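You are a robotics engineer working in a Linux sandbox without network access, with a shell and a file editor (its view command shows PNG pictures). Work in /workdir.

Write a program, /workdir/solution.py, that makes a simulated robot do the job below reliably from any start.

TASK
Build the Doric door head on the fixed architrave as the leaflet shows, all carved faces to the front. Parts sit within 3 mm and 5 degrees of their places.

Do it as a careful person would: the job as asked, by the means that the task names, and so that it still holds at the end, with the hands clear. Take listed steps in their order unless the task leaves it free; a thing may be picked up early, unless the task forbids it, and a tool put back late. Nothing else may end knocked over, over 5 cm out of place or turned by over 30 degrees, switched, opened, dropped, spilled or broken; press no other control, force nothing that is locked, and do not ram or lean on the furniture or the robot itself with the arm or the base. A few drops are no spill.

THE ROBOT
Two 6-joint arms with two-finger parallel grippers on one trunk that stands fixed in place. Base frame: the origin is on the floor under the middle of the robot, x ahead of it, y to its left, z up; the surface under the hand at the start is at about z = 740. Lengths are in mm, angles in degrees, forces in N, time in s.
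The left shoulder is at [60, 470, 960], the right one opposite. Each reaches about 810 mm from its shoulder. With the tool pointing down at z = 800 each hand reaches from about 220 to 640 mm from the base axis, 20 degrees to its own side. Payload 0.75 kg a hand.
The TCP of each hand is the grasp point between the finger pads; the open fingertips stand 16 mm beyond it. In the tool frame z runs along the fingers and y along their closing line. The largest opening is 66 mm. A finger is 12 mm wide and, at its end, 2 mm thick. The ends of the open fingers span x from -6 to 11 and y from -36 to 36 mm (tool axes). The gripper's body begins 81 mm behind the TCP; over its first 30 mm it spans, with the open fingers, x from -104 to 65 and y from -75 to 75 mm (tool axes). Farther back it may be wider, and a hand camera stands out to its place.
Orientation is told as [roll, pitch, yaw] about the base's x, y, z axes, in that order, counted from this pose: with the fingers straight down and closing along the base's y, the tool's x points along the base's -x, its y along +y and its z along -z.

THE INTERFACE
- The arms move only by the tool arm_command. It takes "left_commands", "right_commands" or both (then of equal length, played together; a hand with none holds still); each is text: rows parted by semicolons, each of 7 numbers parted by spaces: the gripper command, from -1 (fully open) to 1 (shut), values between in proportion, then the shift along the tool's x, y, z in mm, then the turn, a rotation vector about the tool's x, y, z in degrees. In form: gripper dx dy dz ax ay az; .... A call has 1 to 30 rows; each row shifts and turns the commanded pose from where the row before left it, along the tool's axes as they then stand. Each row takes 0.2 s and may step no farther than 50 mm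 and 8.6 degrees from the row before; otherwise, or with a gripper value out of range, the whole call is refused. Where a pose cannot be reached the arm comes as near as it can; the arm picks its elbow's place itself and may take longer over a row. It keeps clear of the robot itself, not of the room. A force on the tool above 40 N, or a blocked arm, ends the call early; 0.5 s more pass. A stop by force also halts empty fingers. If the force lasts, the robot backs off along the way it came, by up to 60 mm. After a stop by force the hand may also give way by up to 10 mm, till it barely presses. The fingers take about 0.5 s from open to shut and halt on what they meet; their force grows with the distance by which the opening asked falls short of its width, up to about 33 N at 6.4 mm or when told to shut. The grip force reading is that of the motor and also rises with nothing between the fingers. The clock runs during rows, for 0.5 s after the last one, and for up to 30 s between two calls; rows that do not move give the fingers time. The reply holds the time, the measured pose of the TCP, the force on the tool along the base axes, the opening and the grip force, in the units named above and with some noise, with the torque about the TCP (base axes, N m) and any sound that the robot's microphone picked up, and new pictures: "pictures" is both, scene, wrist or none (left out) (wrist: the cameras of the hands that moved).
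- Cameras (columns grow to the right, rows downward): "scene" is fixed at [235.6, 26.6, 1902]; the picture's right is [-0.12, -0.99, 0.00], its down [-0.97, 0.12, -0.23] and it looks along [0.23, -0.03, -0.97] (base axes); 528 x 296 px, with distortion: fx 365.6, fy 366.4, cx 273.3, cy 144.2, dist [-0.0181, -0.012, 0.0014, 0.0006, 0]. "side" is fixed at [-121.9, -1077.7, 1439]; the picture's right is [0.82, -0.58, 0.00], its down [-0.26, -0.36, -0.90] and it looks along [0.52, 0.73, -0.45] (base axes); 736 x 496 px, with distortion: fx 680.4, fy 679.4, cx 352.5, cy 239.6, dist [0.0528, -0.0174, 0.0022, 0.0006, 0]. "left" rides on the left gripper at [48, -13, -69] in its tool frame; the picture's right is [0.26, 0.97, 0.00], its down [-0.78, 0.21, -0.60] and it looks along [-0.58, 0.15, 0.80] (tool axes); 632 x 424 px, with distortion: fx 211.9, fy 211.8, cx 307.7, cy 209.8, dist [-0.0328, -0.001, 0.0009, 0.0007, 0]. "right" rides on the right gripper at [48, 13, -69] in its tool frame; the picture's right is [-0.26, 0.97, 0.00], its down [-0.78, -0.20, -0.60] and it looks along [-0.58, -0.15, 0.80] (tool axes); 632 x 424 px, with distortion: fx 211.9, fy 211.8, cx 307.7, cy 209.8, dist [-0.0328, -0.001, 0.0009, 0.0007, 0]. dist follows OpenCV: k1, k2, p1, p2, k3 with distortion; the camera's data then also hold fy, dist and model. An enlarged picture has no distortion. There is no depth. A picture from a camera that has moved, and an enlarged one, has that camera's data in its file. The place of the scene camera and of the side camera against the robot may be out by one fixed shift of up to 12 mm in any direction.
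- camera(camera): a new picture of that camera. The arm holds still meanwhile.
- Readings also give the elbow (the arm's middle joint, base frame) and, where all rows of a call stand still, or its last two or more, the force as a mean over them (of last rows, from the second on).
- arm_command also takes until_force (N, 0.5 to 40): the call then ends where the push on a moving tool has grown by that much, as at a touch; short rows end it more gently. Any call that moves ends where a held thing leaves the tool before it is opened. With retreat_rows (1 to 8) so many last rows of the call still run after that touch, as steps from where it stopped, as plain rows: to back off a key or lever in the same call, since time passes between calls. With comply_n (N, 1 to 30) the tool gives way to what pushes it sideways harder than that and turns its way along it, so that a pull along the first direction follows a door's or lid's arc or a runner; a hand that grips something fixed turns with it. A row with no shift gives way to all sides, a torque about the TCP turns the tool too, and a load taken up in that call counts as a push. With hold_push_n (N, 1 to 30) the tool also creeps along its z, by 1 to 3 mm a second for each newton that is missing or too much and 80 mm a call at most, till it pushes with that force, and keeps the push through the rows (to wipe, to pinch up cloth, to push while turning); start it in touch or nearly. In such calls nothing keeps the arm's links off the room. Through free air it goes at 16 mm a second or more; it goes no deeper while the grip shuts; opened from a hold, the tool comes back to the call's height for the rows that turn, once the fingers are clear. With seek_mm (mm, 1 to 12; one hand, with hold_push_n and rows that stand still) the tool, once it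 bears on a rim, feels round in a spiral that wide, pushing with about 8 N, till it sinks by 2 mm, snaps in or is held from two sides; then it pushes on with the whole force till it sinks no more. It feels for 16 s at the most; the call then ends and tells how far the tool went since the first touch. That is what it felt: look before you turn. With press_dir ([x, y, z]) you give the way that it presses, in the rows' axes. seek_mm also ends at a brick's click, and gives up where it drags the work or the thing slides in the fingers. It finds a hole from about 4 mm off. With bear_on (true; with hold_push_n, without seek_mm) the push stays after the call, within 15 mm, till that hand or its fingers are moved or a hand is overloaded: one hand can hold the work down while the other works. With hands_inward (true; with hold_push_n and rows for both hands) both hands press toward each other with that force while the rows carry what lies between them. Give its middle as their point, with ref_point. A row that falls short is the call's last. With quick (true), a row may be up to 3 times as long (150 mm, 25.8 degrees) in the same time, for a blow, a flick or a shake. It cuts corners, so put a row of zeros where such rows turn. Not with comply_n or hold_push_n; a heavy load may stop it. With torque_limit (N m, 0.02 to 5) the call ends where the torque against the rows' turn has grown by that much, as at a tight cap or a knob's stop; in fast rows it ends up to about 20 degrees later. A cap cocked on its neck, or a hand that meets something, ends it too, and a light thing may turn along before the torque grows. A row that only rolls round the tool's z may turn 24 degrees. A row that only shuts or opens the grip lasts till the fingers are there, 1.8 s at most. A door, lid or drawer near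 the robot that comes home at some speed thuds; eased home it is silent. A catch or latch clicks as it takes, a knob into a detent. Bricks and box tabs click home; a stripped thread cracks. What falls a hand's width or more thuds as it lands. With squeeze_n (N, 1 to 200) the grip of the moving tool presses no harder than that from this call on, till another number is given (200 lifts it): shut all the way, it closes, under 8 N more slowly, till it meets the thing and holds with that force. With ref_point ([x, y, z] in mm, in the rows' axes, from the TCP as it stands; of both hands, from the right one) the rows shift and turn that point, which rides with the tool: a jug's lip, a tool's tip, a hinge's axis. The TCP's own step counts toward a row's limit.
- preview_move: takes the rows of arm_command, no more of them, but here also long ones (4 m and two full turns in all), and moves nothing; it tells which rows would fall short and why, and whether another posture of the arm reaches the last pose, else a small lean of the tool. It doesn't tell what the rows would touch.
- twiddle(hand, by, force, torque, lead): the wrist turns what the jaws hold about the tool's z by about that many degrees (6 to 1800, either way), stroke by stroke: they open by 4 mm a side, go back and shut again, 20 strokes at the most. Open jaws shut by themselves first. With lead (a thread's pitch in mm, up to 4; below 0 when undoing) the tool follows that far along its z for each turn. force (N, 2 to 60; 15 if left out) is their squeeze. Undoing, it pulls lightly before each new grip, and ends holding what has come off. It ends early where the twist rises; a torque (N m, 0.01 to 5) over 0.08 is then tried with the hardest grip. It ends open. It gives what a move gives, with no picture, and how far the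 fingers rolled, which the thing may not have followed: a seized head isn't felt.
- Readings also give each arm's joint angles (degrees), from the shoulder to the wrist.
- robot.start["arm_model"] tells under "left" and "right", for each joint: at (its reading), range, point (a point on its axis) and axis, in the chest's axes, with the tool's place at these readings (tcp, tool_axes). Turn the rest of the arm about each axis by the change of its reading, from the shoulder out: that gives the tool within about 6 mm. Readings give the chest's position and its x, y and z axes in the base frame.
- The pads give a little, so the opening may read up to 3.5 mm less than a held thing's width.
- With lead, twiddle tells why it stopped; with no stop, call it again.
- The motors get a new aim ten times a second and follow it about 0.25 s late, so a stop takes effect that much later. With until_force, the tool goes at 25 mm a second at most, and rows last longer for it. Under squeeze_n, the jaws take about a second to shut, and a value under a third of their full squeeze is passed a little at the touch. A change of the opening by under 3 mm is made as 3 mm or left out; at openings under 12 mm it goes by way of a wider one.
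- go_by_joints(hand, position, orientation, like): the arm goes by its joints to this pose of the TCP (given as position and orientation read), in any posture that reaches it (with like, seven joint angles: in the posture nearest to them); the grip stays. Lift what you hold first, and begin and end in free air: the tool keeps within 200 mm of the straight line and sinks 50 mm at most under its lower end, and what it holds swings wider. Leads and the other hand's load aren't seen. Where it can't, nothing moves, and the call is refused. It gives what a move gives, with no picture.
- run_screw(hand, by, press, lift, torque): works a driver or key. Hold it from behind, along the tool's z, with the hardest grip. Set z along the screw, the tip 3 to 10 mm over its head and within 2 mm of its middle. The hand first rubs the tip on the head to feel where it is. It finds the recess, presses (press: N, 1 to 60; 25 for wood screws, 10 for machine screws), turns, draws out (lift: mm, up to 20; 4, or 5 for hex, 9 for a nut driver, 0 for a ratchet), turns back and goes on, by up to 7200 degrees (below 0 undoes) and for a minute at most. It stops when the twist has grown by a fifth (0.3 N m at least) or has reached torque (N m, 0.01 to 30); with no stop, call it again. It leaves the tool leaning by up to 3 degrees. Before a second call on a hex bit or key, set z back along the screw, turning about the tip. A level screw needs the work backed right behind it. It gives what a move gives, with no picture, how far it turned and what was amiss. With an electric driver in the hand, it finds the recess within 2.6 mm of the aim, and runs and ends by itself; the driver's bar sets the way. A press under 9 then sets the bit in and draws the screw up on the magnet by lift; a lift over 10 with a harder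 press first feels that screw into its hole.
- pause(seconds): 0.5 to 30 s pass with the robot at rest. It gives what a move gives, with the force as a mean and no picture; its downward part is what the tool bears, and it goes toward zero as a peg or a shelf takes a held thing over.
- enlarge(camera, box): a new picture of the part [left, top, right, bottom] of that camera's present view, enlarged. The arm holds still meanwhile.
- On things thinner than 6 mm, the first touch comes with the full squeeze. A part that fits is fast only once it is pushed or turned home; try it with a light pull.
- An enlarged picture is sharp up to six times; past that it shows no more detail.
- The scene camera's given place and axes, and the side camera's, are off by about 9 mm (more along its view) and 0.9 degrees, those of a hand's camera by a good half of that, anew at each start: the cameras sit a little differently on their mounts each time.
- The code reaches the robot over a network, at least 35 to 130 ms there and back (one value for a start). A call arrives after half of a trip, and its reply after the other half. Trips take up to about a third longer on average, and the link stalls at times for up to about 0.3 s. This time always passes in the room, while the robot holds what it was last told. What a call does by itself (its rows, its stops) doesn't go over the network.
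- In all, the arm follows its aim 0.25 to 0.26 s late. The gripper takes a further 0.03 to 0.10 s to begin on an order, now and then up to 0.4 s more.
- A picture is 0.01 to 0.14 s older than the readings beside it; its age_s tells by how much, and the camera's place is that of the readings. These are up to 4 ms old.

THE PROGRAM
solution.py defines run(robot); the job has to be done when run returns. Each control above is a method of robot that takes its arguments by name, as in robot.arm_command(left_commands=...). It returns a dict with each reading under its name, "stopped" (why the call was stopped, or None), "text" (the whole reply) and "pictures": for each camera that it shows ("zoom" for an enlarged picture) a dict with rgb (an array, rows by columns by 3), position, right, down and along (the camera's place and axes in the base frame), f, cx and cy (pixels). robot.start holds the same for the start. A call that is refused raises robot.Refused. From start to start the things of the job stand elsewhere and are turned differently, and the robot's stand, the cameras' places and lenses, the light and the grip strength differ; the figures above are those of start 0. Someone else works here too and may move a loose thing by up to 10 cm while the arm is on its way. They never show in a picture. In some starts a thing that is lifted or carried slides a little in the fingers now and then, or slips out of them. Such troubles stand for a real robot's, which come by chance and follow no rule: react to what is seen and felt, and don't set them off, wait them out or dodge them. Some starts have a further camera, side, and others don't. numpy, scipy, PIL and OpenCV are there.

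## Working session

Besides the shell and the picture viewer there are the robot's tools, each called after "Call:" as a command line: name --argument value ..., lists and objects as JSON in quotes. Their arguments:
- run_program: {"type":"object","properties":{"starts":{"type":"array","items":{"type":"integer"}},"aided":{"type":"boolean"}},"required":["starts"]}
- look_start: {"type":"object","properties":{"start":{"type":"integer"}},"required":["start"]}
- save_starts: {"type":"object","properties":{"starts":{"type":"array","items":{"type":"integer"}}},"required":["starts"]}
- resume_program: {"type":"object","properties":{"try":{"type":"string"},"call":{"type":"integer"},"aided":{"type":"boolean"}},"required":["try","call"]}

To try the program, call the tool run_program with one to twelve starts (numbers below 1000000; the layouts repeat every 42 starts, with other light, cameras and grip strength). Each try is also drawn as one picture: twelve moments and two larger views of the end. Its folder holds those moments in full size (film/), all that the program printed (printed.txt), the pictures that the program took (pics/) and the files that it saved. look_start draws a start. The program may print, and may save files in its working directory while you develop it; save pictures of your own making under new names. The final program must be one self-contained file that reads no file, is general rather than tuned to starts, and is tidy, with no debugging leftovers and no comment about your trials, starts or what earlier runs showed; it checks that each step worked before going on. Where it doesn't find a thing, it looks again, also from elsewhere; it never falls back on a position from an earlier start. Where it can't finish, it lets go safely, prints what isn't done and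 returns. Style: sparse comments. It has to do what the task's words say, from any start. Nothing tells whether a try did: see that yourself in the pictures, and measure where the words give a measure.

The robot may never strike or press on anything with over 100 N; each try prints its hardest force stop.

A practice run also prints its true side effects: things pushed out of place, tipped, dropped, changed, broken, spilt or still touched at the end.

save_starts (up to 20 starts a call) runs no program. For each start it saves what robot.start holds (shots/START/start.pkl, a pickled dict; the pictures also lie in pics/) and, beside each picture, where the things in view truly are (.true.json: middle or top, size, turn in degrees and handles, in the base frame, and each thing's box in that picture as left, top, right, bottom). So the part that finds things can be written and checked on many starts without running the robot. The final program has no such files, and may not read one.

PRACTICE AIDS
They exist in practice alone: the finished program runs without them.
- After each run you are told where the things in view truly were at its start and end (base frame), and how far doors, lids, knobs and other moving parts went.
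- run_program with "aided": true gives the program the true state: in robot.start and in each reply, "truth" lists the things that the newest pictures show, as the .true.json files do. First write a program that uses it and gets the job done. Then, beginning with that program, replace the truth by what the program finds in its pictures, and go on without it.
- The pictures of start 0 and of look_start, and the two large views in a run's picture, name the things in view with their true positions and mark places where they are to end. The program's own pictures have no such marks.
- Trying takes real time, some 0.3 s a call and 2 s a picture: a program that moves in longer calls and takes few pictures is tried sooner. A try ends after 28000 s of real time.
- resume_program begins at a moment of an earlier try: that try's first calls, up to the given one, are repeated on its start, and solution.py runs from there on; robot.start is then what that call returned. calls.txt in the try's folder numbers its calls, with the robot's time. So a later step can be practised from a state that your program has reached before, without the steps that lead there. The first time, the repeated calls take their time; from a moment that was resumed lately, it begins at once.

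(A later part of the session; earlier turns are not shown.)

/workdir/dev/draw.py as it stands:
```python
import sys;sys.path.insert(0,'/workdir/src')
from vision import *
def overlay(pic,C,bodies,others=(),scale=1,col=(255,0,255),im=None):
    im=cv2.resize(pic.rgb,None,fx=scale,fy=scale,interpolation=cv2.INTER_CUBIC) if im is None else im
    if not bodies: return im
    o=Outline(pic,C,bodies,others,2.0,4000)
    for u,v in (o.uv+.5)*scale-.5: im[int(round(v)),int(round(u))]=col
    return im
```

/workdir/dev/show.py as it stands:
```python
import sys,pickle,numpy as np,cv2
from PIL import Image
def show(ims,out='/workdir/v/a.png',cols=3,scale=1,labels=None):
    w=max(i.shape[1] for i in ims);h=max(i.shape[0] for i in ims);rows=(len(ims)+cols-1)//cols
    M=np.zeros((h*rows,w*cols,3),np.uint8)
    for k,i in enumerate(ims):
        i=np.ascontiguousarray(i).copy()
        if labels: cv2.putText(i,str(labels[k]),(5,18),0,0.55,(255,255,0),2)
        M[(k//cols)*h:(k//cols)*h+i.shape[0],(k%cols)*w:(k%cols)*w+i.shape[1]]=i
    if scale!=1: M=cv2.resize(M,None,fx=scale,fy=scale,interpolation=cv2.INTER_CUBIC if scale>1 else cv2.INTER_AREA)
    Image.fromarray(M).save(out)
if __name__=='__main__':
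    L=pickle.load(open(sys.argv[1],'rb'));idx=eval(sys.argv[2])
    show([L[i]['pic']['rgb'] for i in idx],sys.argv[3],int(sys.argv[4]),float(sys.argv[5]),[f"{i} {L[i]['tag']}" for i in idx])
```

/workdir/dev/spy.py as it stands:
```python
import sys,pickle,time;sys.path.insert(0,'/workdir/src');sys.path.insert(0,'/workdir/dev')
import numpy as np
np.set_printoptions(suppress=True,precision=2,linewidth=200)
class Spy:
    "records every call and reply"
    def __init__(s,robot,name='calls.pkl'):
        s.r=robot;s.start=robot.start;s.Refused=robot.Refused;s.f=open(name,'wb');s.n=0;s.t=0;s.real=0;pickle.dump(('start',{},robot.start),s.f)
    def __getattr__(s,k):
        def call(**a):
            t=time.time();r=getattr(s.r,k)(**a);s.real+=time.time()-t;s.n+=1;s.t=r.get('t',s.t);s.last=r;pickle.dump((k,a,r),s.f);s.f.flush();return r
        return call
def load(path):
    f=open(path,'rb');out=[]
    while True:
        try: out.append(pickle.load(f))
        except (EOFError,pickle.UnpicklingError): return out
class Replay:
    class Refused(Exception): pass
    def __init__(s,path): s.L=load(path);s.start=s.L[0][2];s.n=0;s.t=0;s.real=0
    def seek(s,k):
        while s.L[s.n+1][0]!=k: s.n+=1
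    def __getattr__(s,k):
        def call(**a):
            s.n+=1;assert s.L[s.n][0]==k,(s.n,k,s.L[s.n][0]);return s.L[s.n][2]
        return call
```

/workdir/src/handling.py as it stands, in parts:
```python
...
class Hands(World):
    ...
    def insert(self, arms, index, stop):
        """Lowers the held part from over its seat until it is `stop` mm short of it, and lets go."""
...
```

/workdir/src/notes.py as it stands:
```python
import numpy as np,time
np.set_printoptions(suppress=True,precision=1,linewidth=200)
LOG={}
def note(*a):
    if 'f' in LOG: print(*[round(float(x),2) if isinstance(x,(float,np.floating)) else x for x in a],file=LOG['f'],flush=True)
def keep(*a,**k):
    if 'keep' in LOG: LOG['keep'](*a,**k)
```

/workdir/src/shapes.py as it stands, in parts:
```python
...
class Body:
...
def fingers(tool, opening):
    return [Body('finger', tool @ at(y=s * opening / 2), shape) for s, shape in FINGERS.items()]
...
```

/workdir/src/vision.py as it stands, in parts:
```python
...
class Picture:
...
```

Call:
run_program --starts '[0,10,1]'

```text
start 0: the program ran to its end; ended at 951 s after 680 calls; force stops 0; side effects: none; picture: runs/018_start0/film.png
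truly, at the start (base frame, mm): grooved triglyph middle [380.0, -336.0, 779.0], turned -71.0 degrees; grooved triglyph middle [420.0, -445.0, 779.0], turned -90.0 degrees; grooved triglyph middle [492.0, -330.0, 779.0], turned -100.0 degrees; grooved triglyph middle [573.0, -412.0, 779.0], turned -114.0 degrees; rosette panel middle [695.0, -222.0, 773.0], turned -124.0 degrees; rosette panel middle [640.0, -319.0, 773.0], turned -115.0 degrees; rosette panel middle [682.0, -431.0, 773.0], turned -105.0 degrees; slotted dentil band middle [557.0, 266.0, 762.0], turned -1.0 degrees; dovetailed dentil middle [486.0, 187.0, 751.0], turned -120.0 degrees; dovetailed dentil middle [398.0, 104.0, 751.0], turned -102.0 degrees; dovetailed dentil middle [502.0, 134.0, 751.0], turned -88.0 degrees; dovetailed dentil middle [513.0, 39.0, 751.0], turned -90.0 degrees; dovetailed dentil middle [414.0, 43.0, 751.0], turned -108.0 degrees; dovetailed dentil middle [412.0, -102.0, 751.0], turned -102.0 degrees; dovetailed dentil middle [446.0, -163.0, 751.0], turned -74.0 degrees; dovetailed dentil middle [372.0, -209.0, 751.0], turned -67.0 degrees
truly, at the end (base frame, mm): grooved triglyph middle [570.0, 37.0, 837.0], turned -90.0 degrees; grooved triglyph middle [570.0, 151.0, 837.0], turned -90.0 degrees; grooved triglyph middle [570.0, -191.0, 837.0], turned -90.0 degrees; grooved triglyph middle [570.0, -77.0, 837.0], turned -90.0 degrees; rosette panel middle [571.0, -135.0, 831.0], turned -90.0 degrees; rosette panel middle [571.0, 93.0, 831.0], turned -90.0 degrees; rosette panel middle [571.0, -21.0, 831.0], turned -90.0 degrees; slotted dentil band middle [569.0, -21.0, 886.0], turned -90.0 degrees; dovetailed dentil middle [486.0, 187.0, 751.0], turned -120.0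 degrees; dovetailed dentil middle [544.0, 104.0, 888.0], turned -90.0 degrees; dovetailed dentil middle [544.0, -46.0, 888.0], turned -90.0 degrees; dovetailed dentil middle [544.0, 54.0, 888.0], turned -90.0 degrees; dovetailed dentil middle [544.0, 154.0, 888.0], turned -90.0 degrees; dovetailed dentil middle [544.0, -96.0, 888.0], turned -90.0 degrees; dovetailed dentil middle [544.0, -146.0, 888.0], turned -90.0 degrees; dovetailed dentil middle [544.0, -196.0, 888.0], turned -90.0 degrees

start 10: the program ran to its end; ended at 562 s after 397 calls; force stops 0; side effects: none; picture: runs/018_start10/film.png
truly, at the start (base frame, mm): grooved triglyph middle [431.0, -307.0, 779.0], turned -110.0 degrees; grooved triglyph middle [423.0, -429.0, 779.0], turned -79.0 degrees; grooved triglyph middle [550.0, -314.0, 779.0], turned -81.0 degrees; grooved triglyph middle [521.0, -421.0, 779.0], turned -106.0 degrees; rosette panel middle [633.0, -327.0, 773.0], turned -83.0 degrees; rosette panel middle [606.0, -457.0, 773.0], turned -81.0 degrees; rosette panel middle [717.0, -363.0, 773.0], turned -89.0 degrees; slotted dentil band middle [699.0, 240.0, 762.0], turned -5.0 degrees; dovetailed dentil middle [440.0, 187.0, 751.0], turned -98.0 degrees; dovetailed dentil middle [503.0, 81.0, 751.0], turned -62.0 degrees; dovetailed dentil middle [508.0, -12.0, 751.0], turned -69.0 degrees; dovetailed dentil middle [444.0, 49.0, 751.0], turned -106.0 degrees; dovetailed dentil middle [505.0, -120.0, 751.0], turned -109.0 degrees; dovetailed dentil middle [381.0, -72.0, 751.0], turned -106.0 degrees; dovetailed dentil middle [430.0, -168.0, 751.0], turned -82.0 degrees; dovetailed dentil middle [493.0, -196.0, 751.0], turned -105.0 degrees
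truly, at the end (base frame, mm): grooved triglyph middle [570.0, -77.0, 837.0], turned -90.0 degrees; grooved triglyph middle [570.0, 37.0, 837.0], turned -89.0 degrees; grooved triglyph middle [570.0, 151.0, 837.0], turned -91.0 degrees; grooved triglyph middle [570.0, -191.0, 837.0], turned -90.0 degrees; rosette panel middle [569.0, 91.0, 879.0], turned -88.0 degrees; rosette panel middle [571.0, -134.0, 831.0], turned -90.0 degrees; rosette panel middle [571.0, -20.0, 831.0], turned -90.0 degrees; slotted dentil band middle [699.0, 240.0, 762.0], turned -5.0 degrees; dovetailed dentil middle [440.0, 187.0, 751.0], turned -98.0 degrees; dovetailed dentil middle [503.0, 81.0, 751.0], turned -62.0 degrees; dovetailed dentil middle [508.0, -12.0, 751.0], turned -69.0 degrees; dovetailed dentil middle [444.0, 49.0, 751.0], turned -106.0 degrees; dovetailed dentil middle [505.0, -120.0, 751.0], turned -109.0 degrees; dovetailed dentil middle [381.0, -72.0, 751.0], turned -106.0 degrees; dovetailed dentil middle [430.0, -168.0, 751.0], turned -82.0 degrees; dovetailed dentil middle [493.0, -196.0, 751.0], turned -105.0 degrees

start 1: the program ran to its end; ended at 566 s after 368 calls; force stops 0; side effects: none; picture: runs/018_start1/film.png
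truly, at the start (base frame, mm): grooved triglyph middle [406.0, -343.0, 779.0], turned -90.0 degrees; grooved triglyph middle [424.0, -435.0, 779.0], turned -100.0 degrees; grooved triglyph middle [499.0, -303.0, 779.0], turned -105.0 degrees; grooved triglyph middle [558.0, -408.0, 779.0], turned -108.0 degrees; rosette panel middle [677.0, -221.0, 773.0], turned -110.0 degrees; rosette panel middle [640.0, -450.0, 773.0], turned -103.0 degrees; rosette panel middle [687.0, -329.0, 773.0], turned -70.0 degrees; slotted dentil band middle [703.0, 250.0, 762.0], turned 1.0 degrees; dovetailed dentil middle [385.0, 85.0, 751.0], turned -56.0 degrees; dovetailed dentil middle [379.0, 13.0, 751.0], turned -97.0 degrees; dovetailed dentil middle [452.0, 131.0, 751.0], turned -78.0 degrees; dovetailed dentil middle [505.0, 100.0, 751.0], turned -76.0 degrees; dovetailed dentil middle [475.0, 17.0, 751.0], turned -96.0 degrees; dovetailed dentil middle [393.0, -91.0, 751.0], turned -50.0 degrees; dovetailed dentil middle [475.0, -165.0, 751.0], turned -116.0 degrees; dovetailed dentil middle [579.0, -271.0, 751.0], turned -56.0 degrees
truly, at the end (base frame, mm): grooved triglyph middle [570.0, 151.0, 837.0], turned -90.0 degrees; grooved triglyph middle [570.0, 37.0, 837.0], turned -90.0 degrees; grooved triglyph middle [570.0, -77.0, 837.0], turned -89.0 degrees; grooved triglyph middle [570.0, -191.0, 837.0], turned -91.0 degrees; rosette panel middle [702.0, -116.0, 756.0], turned 25.0 degrees; rosette panel middle [570.0, -20.0, 831.0], turned -90.0 degrees; rosette panel middle [657.0, 39.0, 756.0], turned -55.0 degrees; slotted dentil band middle [703.0, 250.0, 762.0], turned 1.0 degrees; dovetailed dentil middle [385.0, 85.0, 751.0], turned -56.0 degrees;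 dovetailed dentil middle [379.0, 13.0, 751.0], turned -97.0 degrees; dovetailed dentil middle [452.0, 131.0, 751.0], turned -78.0 degrees; dovetailed dentil middle [505.0, 100.0, 751.0], turned -76.0 degrees; dovetailed dentil middle [475.0, 17.0, 751.0], turned -96.0 degrees; dovetailed dentil middle [393.0, -91.0, 751.0], turned -50.0 degrees; dovetailed dentil middle [475.0, -165.0, 751.0], turned -116.0 degrees; dovetailed dentil middle [579.0, -271.0, 751.0], turned -56.0 degrees
```

```bash
cd /workdir; cat > dev/brief.sh <<'E'
#!/bin/bash
# one line per move
python - "$@" <<'P'
import sys,re
for d in sys.argv[1:]:
    print('==',d);cur=''
    for l in open('/workdir/runs/%s/log.txt'%d):
        w=l.split()
        if not w: continue
        if w[0]=='SAVED': print(cur) if cur else 0;cur='%s t%d'%(w[1],float(w[3]))
        elif w[0]=='PICK': m=re.findall(r"\('(.)', np.int64\((\d+)\), np.float64\(([\d.]+)\)",l);cur+=' '+w[1]+' '+','.join('%s%s/%d'%(a,b,float(c)) for a,b,c in m)
        elif w[0]=='PUT': cur+=' PUT'
        elif w[0]=='INSERT': cur+=' INS%s/%d '%(w[2],float(w[3]))
        elif w[0] in('settle','feel','rub','down'): cur+=w[0][0] if 'INS' in cur else ''
        elif w[0]=='MISS': cur+=' [%s%s %s %s]'%(w[1][0],w[2],w[3],re.sub(r'\s+',' ',l[l.index('[')+1:l.index(']')].strip()))
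        elif w[0] in('SETBACK','MOVED','DONE','Traceback','NOTE') or 'Error' in w[0]: cur+='\n     !! '+l.strip()[:170]
        elif w[0]=='found' and cur: cur+='\n     '+l.strip()
    print(cur)
P
E
chmod +x dev/brief.sh; dev/brief.sh 018_start0 018_start10 018_start1
```

```text
== 018_start0
50 t134 triglyph r3/52
     !! SETBACK 53 the triglyph is not where it was
     found triglyph 0.39 [ 439.7 -261.7  778.8] [ -0.   -0.  -91.6]
72 t145 triglyph r292/40 INS3/0 sssssfffffd [t3 0.57 -0. 0.4 0.1 0. 0.1 -0.1]
98 t183 triglyph r6/52 INS2/0 sssssfffffffd [t2 0.56 -0.1 -0.1 0.6 -0.3 -0.2 0.4]
126 t223 triglyph r288/40 PUT
142 t255 triglyph l354/40 INS0/0 ssssssfffd [t0 0.43 0.2 0. 0.6 0.1 0.1 0.2]
169 t295 triglyph r289/40 PUT
186 t324 triglyph l8/52 INS1/0 sssssfffffffrsssssssfffffffd [t1 0.43 0.3 0.3 0.3 -0.1 -0.2 0.3]
232 t391 panel r109/33 INS2/12 sssssffd [p2 0.49 -0.1 -0.8 0.8 -0.5 0.3 0.3]
255 t424 panel r249/61 INS1/32 sssffd [p1 0.53 0.8 0.2 -0.1 -0.1 -0.4 -0.3]
277 t454 panel r105/33 PUT
292 t479 panel l163/33 INS0/22 ssssfffffd [p0 0.47 -0.3 0.7 0.2 -0.1 0. -0.2]
318 t516 band l174/42 PUT
333 t542 band l12/42,r183/42 INS0/0 ssssssssssssssffffffffffffffrddrdrd [b0 0.58 1.1 -1. 1.2 -0. 0.1 -0.2] [b0 0.63 0.7 -0.4 1.2 0.1 0.3 -0.1]
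377 t598 dentil l33/28 INS0/0 ssfffffffrsssssssffffd [d0 0.36 0.3 -0.3 -0.4 -0.6 -2.2 0.1]
415 t648 dentil r33/28 INS6/0 sssffffd [d6 0.43 0.3 0.2 -0.4 0.1 -1.9 -0.1]
439 t680 dentil l33/28 INS1/0 ssssssfffffffrd [d1 0.35 0.5 0.1 -0.6 -0.4 -2.1 0.3]
469 t721 dentil r35/28 INS5/0 sssffffd [d5 0.4 -0.1 0.1 -0.5 0.5 0.2 -0.4]
494 t755 dentil r29/28 INS7/0 sssssfffffffrsssssffd [d7 0.46 0.3 0. -0.9 0.4 -1.5 -0.3]
531 t798 dentil l41/28
     !! SETBACK 539 there is no way for the left hand PUT
567 t834 dentil l38/28 INS2/0 sssssfffffffrd [d2 0.43 -0.1 -0. -0.3 0.1 -0.9 -0.1]
596 t875 dentil r38/28 INS4/0 ssssfffffffd [d4 0.49 -1.1 0.3 0.4 -0. -0.2 -0.1]
625 t914
     !! SETBACK 626 no grasp is found for a dentil
645 t930
     !! SETBACK 646 no grasp is found for a dentil
662 t930
     !! SETBACK 663 no grasp is found for a dentil
679 t930
     !! SETBACK 680 no grasp is found for a dentil
680 t930
== 018_start10
50 t133 triglyph r3/52 INS3/0 ssssssfffffd [t3 0.52 0.3 -0.3 0.1 -0. 0. 0.3]
77 t165 triglyph r7/52 INS2/0 sssssssfffffd [t2 0.45 0.1 -0.3 0.3 -0. -0.1 0.2]
104 t198 triglyph r288/40 PUT
122 t232 triglyph l5/52 INS0/0 sssssssfffffffrd [t0 0.45 0.6 -0.4 -0.1 -0.1 -0.2 -0.1]
155 t279 triglyph r289/40 PUT
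171 t310 triglyph l8/52 INS1/0 sssssfffffd [t1 0.5 -0.1 0.1 -0.2 -0. -0.1 -0.2]
200 t356 panel r106/33 INS2/12 sssssfffd [p2 0.4 -0.2 -0.2 -0. -0.4 0.2 -0.2]
228 t398 panel r245/61 INS1/32 sssssssffffffd [p1 0.51 0.7 0.1 -0.1 -0.3 -0.2 -0.1]
261 t438 panel r176/33 PUT
276 t464 panel l163/33 INS0/22 sssssffddrdrdr [p0 0.11 -0. 0. 0. 0. 0. 0.]
     !! SETBACK 308 the panel is not seated
328 t536
     !! SETBACK 329 a panel is missing
345 t536
     !! SETBACK 346 a panel is missing
362 t536
     !! SETBACK 363 a panel is missing
379 t536
     !! SETBACK 380 a panel is missing
396 t536
     !! SETBACK 397 a panel is missing
397 t536
== 018_start1
47 t127 triglyph r3/52 INS3/0 ssssfffffffd [t3 0.49 0.5 0.4 -0.2 -0.2 0.2 -0.2]
73 t159 triglyph r7/52 INS2/0 sssssssfffffd [t2 0.46 0.2 0.6 -0. -0.1 -0. -0.1]
101 t192 triglyph r289/40 PUT
116 t218 triglyph l11/52 INS1/0 sssssfffd [t1 0.5 -0.7 -0.3 0.3 -0.1 0.3 -0.2]
141 t255 triglyph r289/40 PUT
158 t285 triglyph l5/52 INS0/0 ssssfffd [t0 0.49 0.2 -0.7 -0.2 -0.1 -0. 0.2]
181 t317 panel r113/33 INS1/32 ssssssffd [p1 0.49 -0.6 -1.2 1.1 -0.4 0.7 -0.6]
205 t352 panel r110/33 INS2/22 ssssssfffffffrsssssfffffffrddrdrdr [p2 0.11 0. 0. 0. 0. 0. 0.]
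     !! SETBACK 255 the panel is not seated
     found panel 0.15 [ 618.3 -160.8  772.5] [-0.  -0.  77.7]
272 t444 panel r245/61
     !! SETBACK 280 a move was stopped: stopped in row 6 (right hand): the held thing left the tool; the commanded pose is now the measured one
     found panel 0.45 [ 695.8 -328.   756.5] [-82.5  42.5 -42.5]
     found panel 0.15 [ 618.4 -160.7  772.5] [-0.  -0.  77.7]
297 t470 panel r356/61 PUT
     !! SETBACK 308 a move was stopped: stopped in row 6 (right hand): the held thing left the tool; the commanded pose is now the measured one
     found panel 0.45 [ 702.4 -363.1  756.5] [-47.1 -96.   96. ]
     found panel 0.15 [ 618.3 -160.9  772.5] [-0. -0. 78.]
326 t515 panel r255/61
     !! SETBACK 336 a move was stopped: stopped in row 30 (right hand): the held thing left the tool; the commanded pose is now the measured one
     found panel 0.51 [ 695.6 -122.6  756.5] [  25.3 -113.4 -113.4]
     found panel 0.43 [650.2  32.8 756.5] [-82.2  43.4 -43.4]
353 t555
     !! SETBACK 354 no grasp is found for a panel
367 t555
     !! SETBACK 368 no grasp is found for a panel
368 t555
```

```bash
cd /workdir; cat > dev/seen.py <<'E'
import sys;sys.path.insert(0,'/workdir/dev')
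from harness import *
from show import show
def records(d):
    "looks of a run with their pictures"
    L=load('/workdir/runs/%s/calls.pkl'%d);out=[]
    for s in load('/workdir/runs/%s/seen.pkl'%d):
        s['data']=[list(L[i][2]['pictures'].values())[0] for i in range(s['n']-s['k']+1,s['n']+1)];out.append(s)
    return out
def picture(d,calls,scale=1,cols=3,draw=True,which=-1):
    R=records(d);ims=[];lab=[]
    for n in calls:
        rs=[s for s in R if s['n']==n]
        if not rs: continue
        lk=rs[0];B=[Body(k,T) for k,T,_ in lk['bodies']];p=Picture(lk['data'][which]);oth=fingers(lk['tool'],lk['gap'])
        im=overlay(p,lk['C'],B if draw else [],oth,scale,(0,255,255))
        if len(rs)>1 and draw: im=overlay(p,lk['C'],[Body(k,T) for k,T,_ in rs[-1]['bodies']],oth,scale,(255,0,255),im)
        ims.append(im);lab.append(n)
    show(ims,cols=cols,labels=lab)
if __name__=='__main__': picture(sys.argv[1],eval(sys.argv[2]),*map(eval,sys.argv[3:]))
E
awk '/SAVED 276/,/SETBACK/' runs/018_start10/log.txt | cut -c1-150; awk '/SAVED 205/,/SETBACK/' runs/018_start1/log.txt | cut -c1-150 | grep -v "settle\|look"; python dev/seen.py 018_start10 "range(277,309)"
```

```text
SAVED 276 t 464.5 real 361.99 cpu 53.93
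PLAN panel 0 5.65 17.11 2.4 3.25 False
PICK panel [ 350.1 -127.   772.4] [('l', np.int64(163), np.float64(33.0), array([ 0. ,  0.6, 50. ]), array([ 0. , -0.8, -0.6]))]
  look l blur 1.31 score 0.45 467 [ 0.6  0.2 -0.  -0.  -0.   0.2] []
   # 282
  refit panel 0.46 227 [-0.1 -0.4 -0.   0.  -0.1 -0.1]
   settle l [ 1.1  1.  -3.2  0.2  0.3  0.1] 1.56
   settle l [ 0.1  0.3 -0.8  0.4  0.2 -0.1] 0.37
  gaps [32.0]
  look l blur 0.89 score 0.44 386 [ 0.  -0.2  0.2 -0.  -0.1 -0. ] []
   # 287
  refit panel 0.44 191 [-0.6 -1.1 -0.1  0.5 -0.  -0.2]
INSERT panel 0 22.0
  look l blur 1.29 score 0.45 810 [-0.2  0.  -0.   0.   0.1  0. ] ['d24']
   # 290
  refit panel 0.39 191 [-0.3  0.1  0.2  0.3 -0.5  0.5]
  refit panel 0.49 496 [-0.3 -0.9 -0.9 -1.8  0.4 -0.4]
   settle l [-0.   2.1  1.4 -0.1 -0.   0.3] 2.11
   settle l [-0.5 -0.4  1.4 -0.2 -0.3  0.5] 0.48
  look l blur 0.56 score 0.48 879 [ 0.  0. -0.  0.  0.  0.] []
   # 294
  refit panel 0.33 194 [0.1 0.  0.2 0.1 0.2 0.1]
  refit panel 0.49 487 [-0.1 -0.1 -0.3 -0.2 -0.1 -0. ]
   settle l [-1.5 -1.  -0.1  0.  -0.4  0.5] 2.93
   settle l [-0.1  0.9 -0.6  0.4 -0.6  0.3] 1.8
   settle l [-0.3 -0.3  0.3 -0.  -0.6  0.3] 0.85
   feel l [-0.3 -0.3 -3.7 -0.  -0.6  0.3]
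   feel l [ 0.6  2.8  2.8  0.9 -0.4  0.1]
   down [array([  2.2,  15.2, -47.2,   2.1,   1. ,   0.1])]
   down [array([  2. ,  15.1, -46.9,   2.3,   1. ,   0.1])]
   rub [array([ 2.8, 13.3, 18. ,  2. ,  1.1,  0.3])]
   down [array([  1.7,  15.1, -43.9,   2.2,   0.6,   0.1])]
   rub [array([ 1.6, 13.7, 21.3,  1.7,  0.9,  0.3])]
   down [array([  1.1,  15.3, -42.3,   2.4,   1.3,   0.2])]
   rub [array([ 2.4, 13.9, 22.8,  2.1,  1.2,  0.4])]
  look l blur 0.59 score 0.39 956 [ 0.  -0.1 -0.1 -0.   0.  -0. ] ['t21', 'd23']
   # 308
  refit panel 0.11 161 [ 2.5  0.   0.8 -0.1  1.6  2.3]
  MISS panel 0 0.11 [-0.  0.  0.  0.  0.  0.]
SETBACK 308 the panel is not seated
SAVED 205 t 352.6 real 276.34 cpu 46.87
PLAN panel 2 6.53 18.15 3.28 3.25 False
PICK panel [ 671.  -227.2  772.5] [('r', np.int64(110), np.float64(33.0), array([ 0. ,  0.6, 50. ]), array([ 0.3,  0.7, -0.6]))]
   # 209
  refit panel 0.54 203 [ 0.4 -0.3 -0.1  0.  -0.  -0.3]
  gaps [32.3]
   # 213
  refit panel 0.5 187 [-0.2 -0.1 -1.6 -0.6  0.3 -0.1]
INSERT panel 2 22.0
   # 216
  refit panel 0.4 183 [ 0.2 -0.7  1.6 -1.3 -0.3 -0.4]
  refit panel 0.38 510 [ 0.  -0.2 -0.7 -0.2 -0.1  0.2]
   # 220
  refit panel 0.39 185 [ 0.1  0.2  0.8  0.1 -0.4 -0.1]
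  refit panel 0.37 504 [ 0.3 -0.1 -0.6 -0.2 -0.5  0.1]
   feel r [-1.   0.2 -4.5 -0.2  0.4  0.2]
   feel r [-2.1 -0.1 -0.  -0.2  0.3  0.2]
   feel r [-0.9  0.2 -0.2 -0.3 -0.  -0.3]
   feel r [-0.6  0.2 -0.2 -0.4 -0.2 -0.4]
   feel r [-0.5  0.2 -0.1 -0.5 -0.3 -0.2]
   feel r [ 0.2  1.   0.7 -0.9 -0.7 -0.5]
   feel r [-0.4  1.6  1.2 -0.7 -0.6 -0.4]
   rub [array([ 1.5,  0.6,  2.3, -0.4, -0.5, -0.1])]
   # 235
  refit panel 0.4 186 [ 0.  -1.2  2.5  0.5 -0.3  0.4]
  refit panel 0.38 505 [ 0.4 -0.1  0.2 -0.  -0.  -0.5]
   feel r [ 0.3  0.5 -3.7  0.   0.3  0.2]
   feel r [-0.9 -0.9 -1.4 -0.6  0.8  0.5]
   feel r [ 0.8  0.5 -0.8 -0.3  0.7  0.6]
   feel r [-0.6 -0.5 -0.5 -0.6  0.8  1.1]
   feel r [-0.8 -0.3 -0.4 -0.8  0.9  1. ]
   feel r [-0.8 -0.1 -0.4 -0.8  1.1  1. ]
   feel r [-0.3  1.2 -0.4 -0.3  1.1  1.2]
   rub [array([-0.4,  4.3,  2.7, -0.1,  0.8,  1.1])]
   down [array([ -9.2,   3.4, -42.1,  -1.9,   1. ,   0.5])]
   down [array([ -9.3,   2.4, -38.7,  -1.7,   1.2,   0.6])]
   rub [array([-9. ,  2.4, 27. , -1.8,  1.1,  0.3])]
   down [array([ -9.8,   1.6, -35.7,  -2. ,   1.4,   0.4])]
   rub [array([-9.7,  1.6, 30. , -2.1,  1.5,  0.1])]
   down [array([ -9.5,   0.7, -30.3,  -2.1,   1.2,   0.6])]
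   rub [array([-9.2,  0.7, 35.4, -2.2,  1.1,  0.3])]
   # 255
  refit panel 0.11 164 [-2.9  1.4  1.  -0.8 -0.4  0.4]
  MISS panel 2 0.11 [0. 0. 0. 0. 0. 0.]
SETBACK 255 the panel is not seated
```

View /workdir/v/a.png

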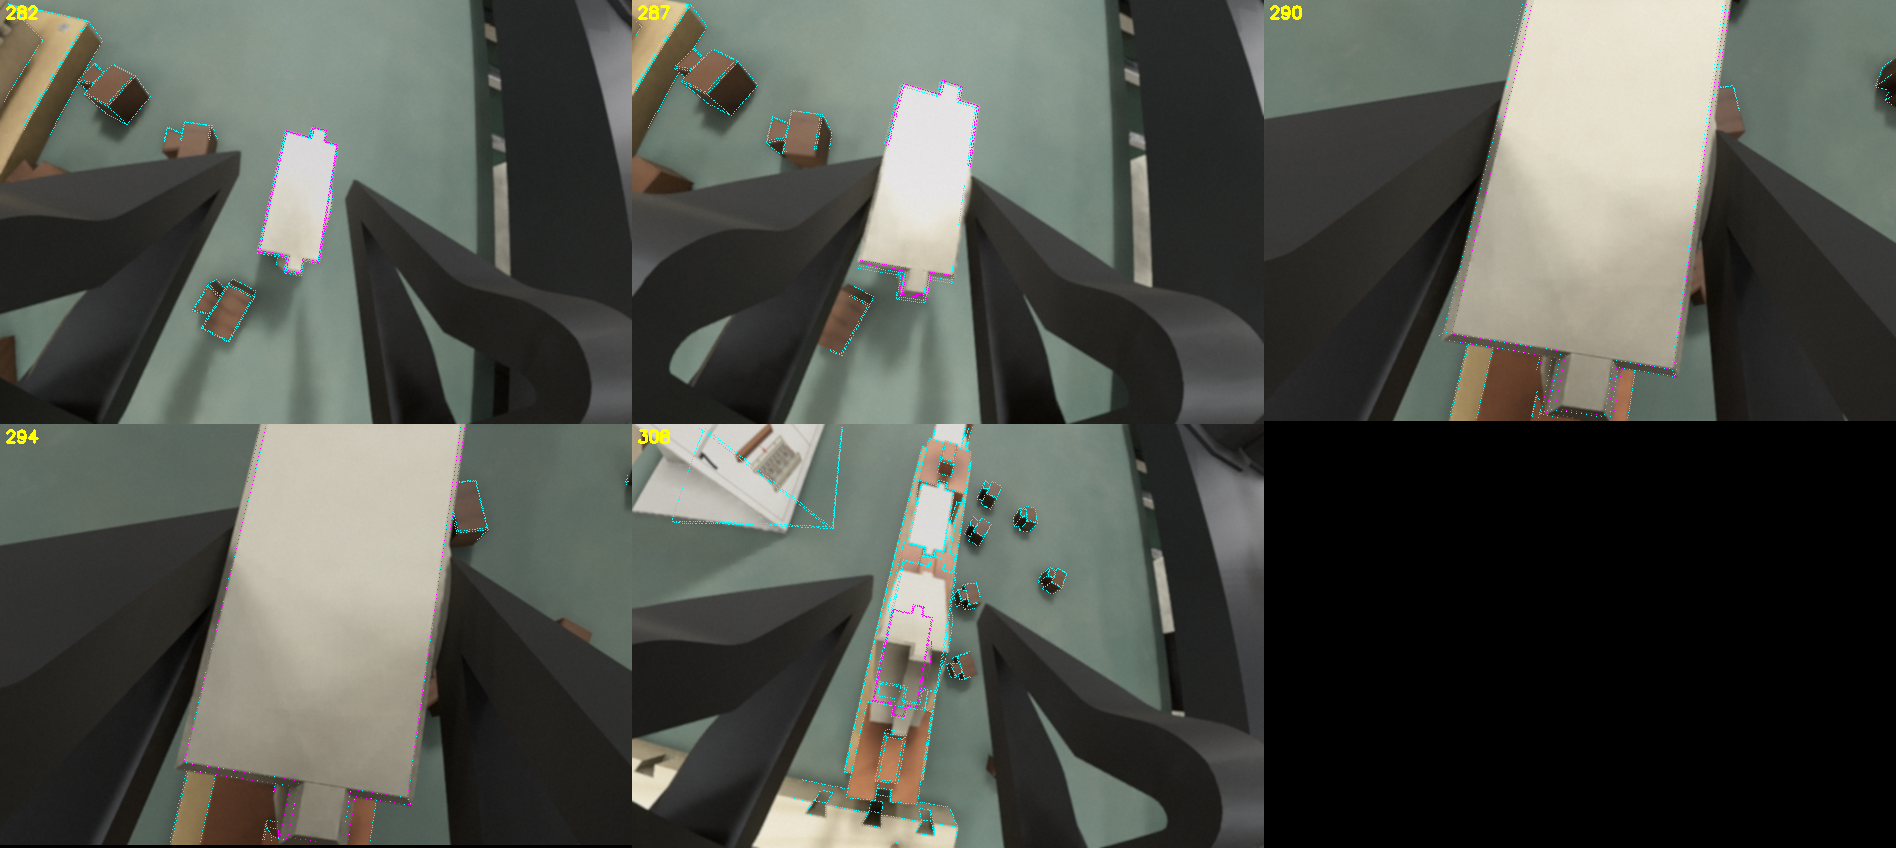

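```bash
cd /workdir; awk '/SAVED 272/,/SETBACK 336/' runs/018_start1/log.txt | cut -c1-190 | grep -v "still\|look\|#"; python dev/seen.py 018_start1 "[235,255]+list(range(272,337))"; python - <<'E'
import sys;sys.path.insert(0,'/workdir/dev')
from spy import *
L=load('/workdir/runs/018_start1/calls.pkl')
for n in list(range(276,281))+list(range(304,309))+list(range(331,337)):
    k,a,r=L[n]
    if k=='arm_command': print(n,len(a['right_commands'].split(';')),r['t'],r['right_position'],r['right_orientation'],r['right_finger_gap'],r['right_gripper_force'],r['stopped'] and 'STOP',[l for l in r['text'].split('\n') if 'sound' in l or 'heard' in l])
E
```

```text
SAVED 272 t 444.0 real 356.74 cpu 51.79
PLAN panel 2 11.16 20.12 5.66 5.5 False
PICK panel [ 680.9 -334.8  772.5] [('r', np.int64(245), np.float64(61.1), array([  0. , -15.8,  52. ]), array([ 0.6,  0.2, -0.8]))]
  refit panel 0.56 358 [ 0.2  0.1 -0.2 -0.   0.  -0. ]
   settle r [ 0.6 -1.5  1.2  0.1 -0.4 -0. ] 1.84
   settle r [-1.7 -0.3 -0.1  0.5  0.5  0. ] 0.55
   settle r [-0.7  0.6 -1.2 -0.2  0.1 -0.1] 0.93
  gaps [60.0]
SETBACK 280 a move was stopped: stopped in row 6 (right hand): the held thing left the tool; the commanded pose is now the measured one
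  found panel 0.45 [ 695.8 -328.   756.5] [-82.5  42.5 -42.5]
  found panel 0.15 [ 618.4 -160.7  772.5] [-0.  -0.  77.7]
SAVED 297 t 470.1 real 377.63 cpu 54.89
PLAN panel 2 inf 21.23 6.53 inf True
PICK panel [ 695.8 -328.   756.5] [('r', np.int64(356), np.float64(61.1), array([  0. , -15.8,  32.5]), array([ 0.4,  0.3, -0.9]))]
  refit panel 0.48 304 [-0.  -0.3 -0.4 -0.  -0.1 -0.2]
   settle r [ 0.6  0.  -0.4  0.1  0.2 -0.1] 0.38
   settle r [-0.3  1.2  0.5 -0.2 -0.4  0.3] 1.37
   settle r [-0.2 -0.9 -0.3 -0.6 -0.2 -0.2] 0.75
  gaps [60.0]
  refit panel 0.47 368 [ 0.4  0.4 -0.3 -0.2 -0.7 -0.1]
PUT panel [ 366.2 -288.1  757.1] [-87.8 -23.5  23.5]
SETBACK 308 a move was stopped: stopped in row 6 (right hand): the held thing left the tool; the commanded pose is now the measured one
  found panel 0.45 [ 702.4 -363.1  756.5] [-47.1 -96.   96. ]
  found panel 0.15 [ 618.3 -160.9  772.5] [-0. -0. 78.]
SAVED 326 t 515.4 real 405.03 cpu 63.09
PLAN panel 2 11.45 19.59 4.71 6.74 False
PICK panel [ 702.4 -363.1  756.5] [('r', np.int64(255), np.float64(61.1), array([  0. , -15.8,  52. ]), array([ 0.3,  0.3, -0.9]))]
  refit panel 0.54 343 [ 0.3 -0.5 -0.3  0.  -0.1 -0.2]
   settle r [-0.1 -0.7  1.  -0.1 -0.  -0.3] 0.51
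   settle r [ 0.  -0.6 -0.4  0.   0.  -0.2] 0.58
  gaps [60.0]
  refit panel 0.48 407 [ 0.4  0.5 -0.4  0.5 -0.5 -0.1]
SETBACK 336 a move was stopped: stopped in row 30 (right hand): the held thing left the tool; the commanded pose is now the measured one
276 2 453.8 [666.1, -327.8, 827.0] [-0.9, -38.8, 22.0] 66.0 0.0 None []
277 2 454.8 [668.3, -328.8, 828.2] [-1.9, -39.5, 22.6] 66.0 0.1 None []
278 5 456.4 [667.2, -329.1, 800.0] [-0.6, -39.4, 22.1] 66.0 0.1 None []
279 3 457.8 [667.3, -329.3, 799.8] [-0.6, -39.4, 21.9] 60.0 21.6 None []
280 6 460.1 [667.5, -330.3, 829.7] [-0.9, -39.3, 21.9] 0.0 17.2 STOP []
304 2 493.7 [694.6, -320.5, 778.0] [0.3, 29.1, -143.5] 65.8 0.0 None []
305 3 495.1 [694.9, -320.7, 778.0] [0.4, 29.1, -143.5] 60.0 22.1 None []
306 8 497.2 [693.9, -322.8, 823.5] [0.6, 28.4, -143.5] 60.0 22.0 None []
308 28 499.7 [656.1, -305.9, 944.6] [0.5, 28.4, -132.3] 0.0 15.3 STOP ['heard: thud']
331 3 532.9 [686.9, -368.8, 792.3] [0.8, 23.7, -141.2] 65.7 0.0 None []
332 3 534.1 [686.7, -368.7, 778.7] [0.9, 23.7, -141.2] 65.7 0.0 None []
333 3 535.5 [687.5, -368.7, 777.9] [0.9, 24.0, -141.4] 60.0 22.0 None []
334 8 537.8 [686.2, -369.1, 824.5] [0.8, 23.5, -141.6] 60.0 21.6 None []
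336 30 544.9 [546.0, -128.4, 958.6] [0.7, -67.4, 0.1] 0.0 17.7 STOP []
```

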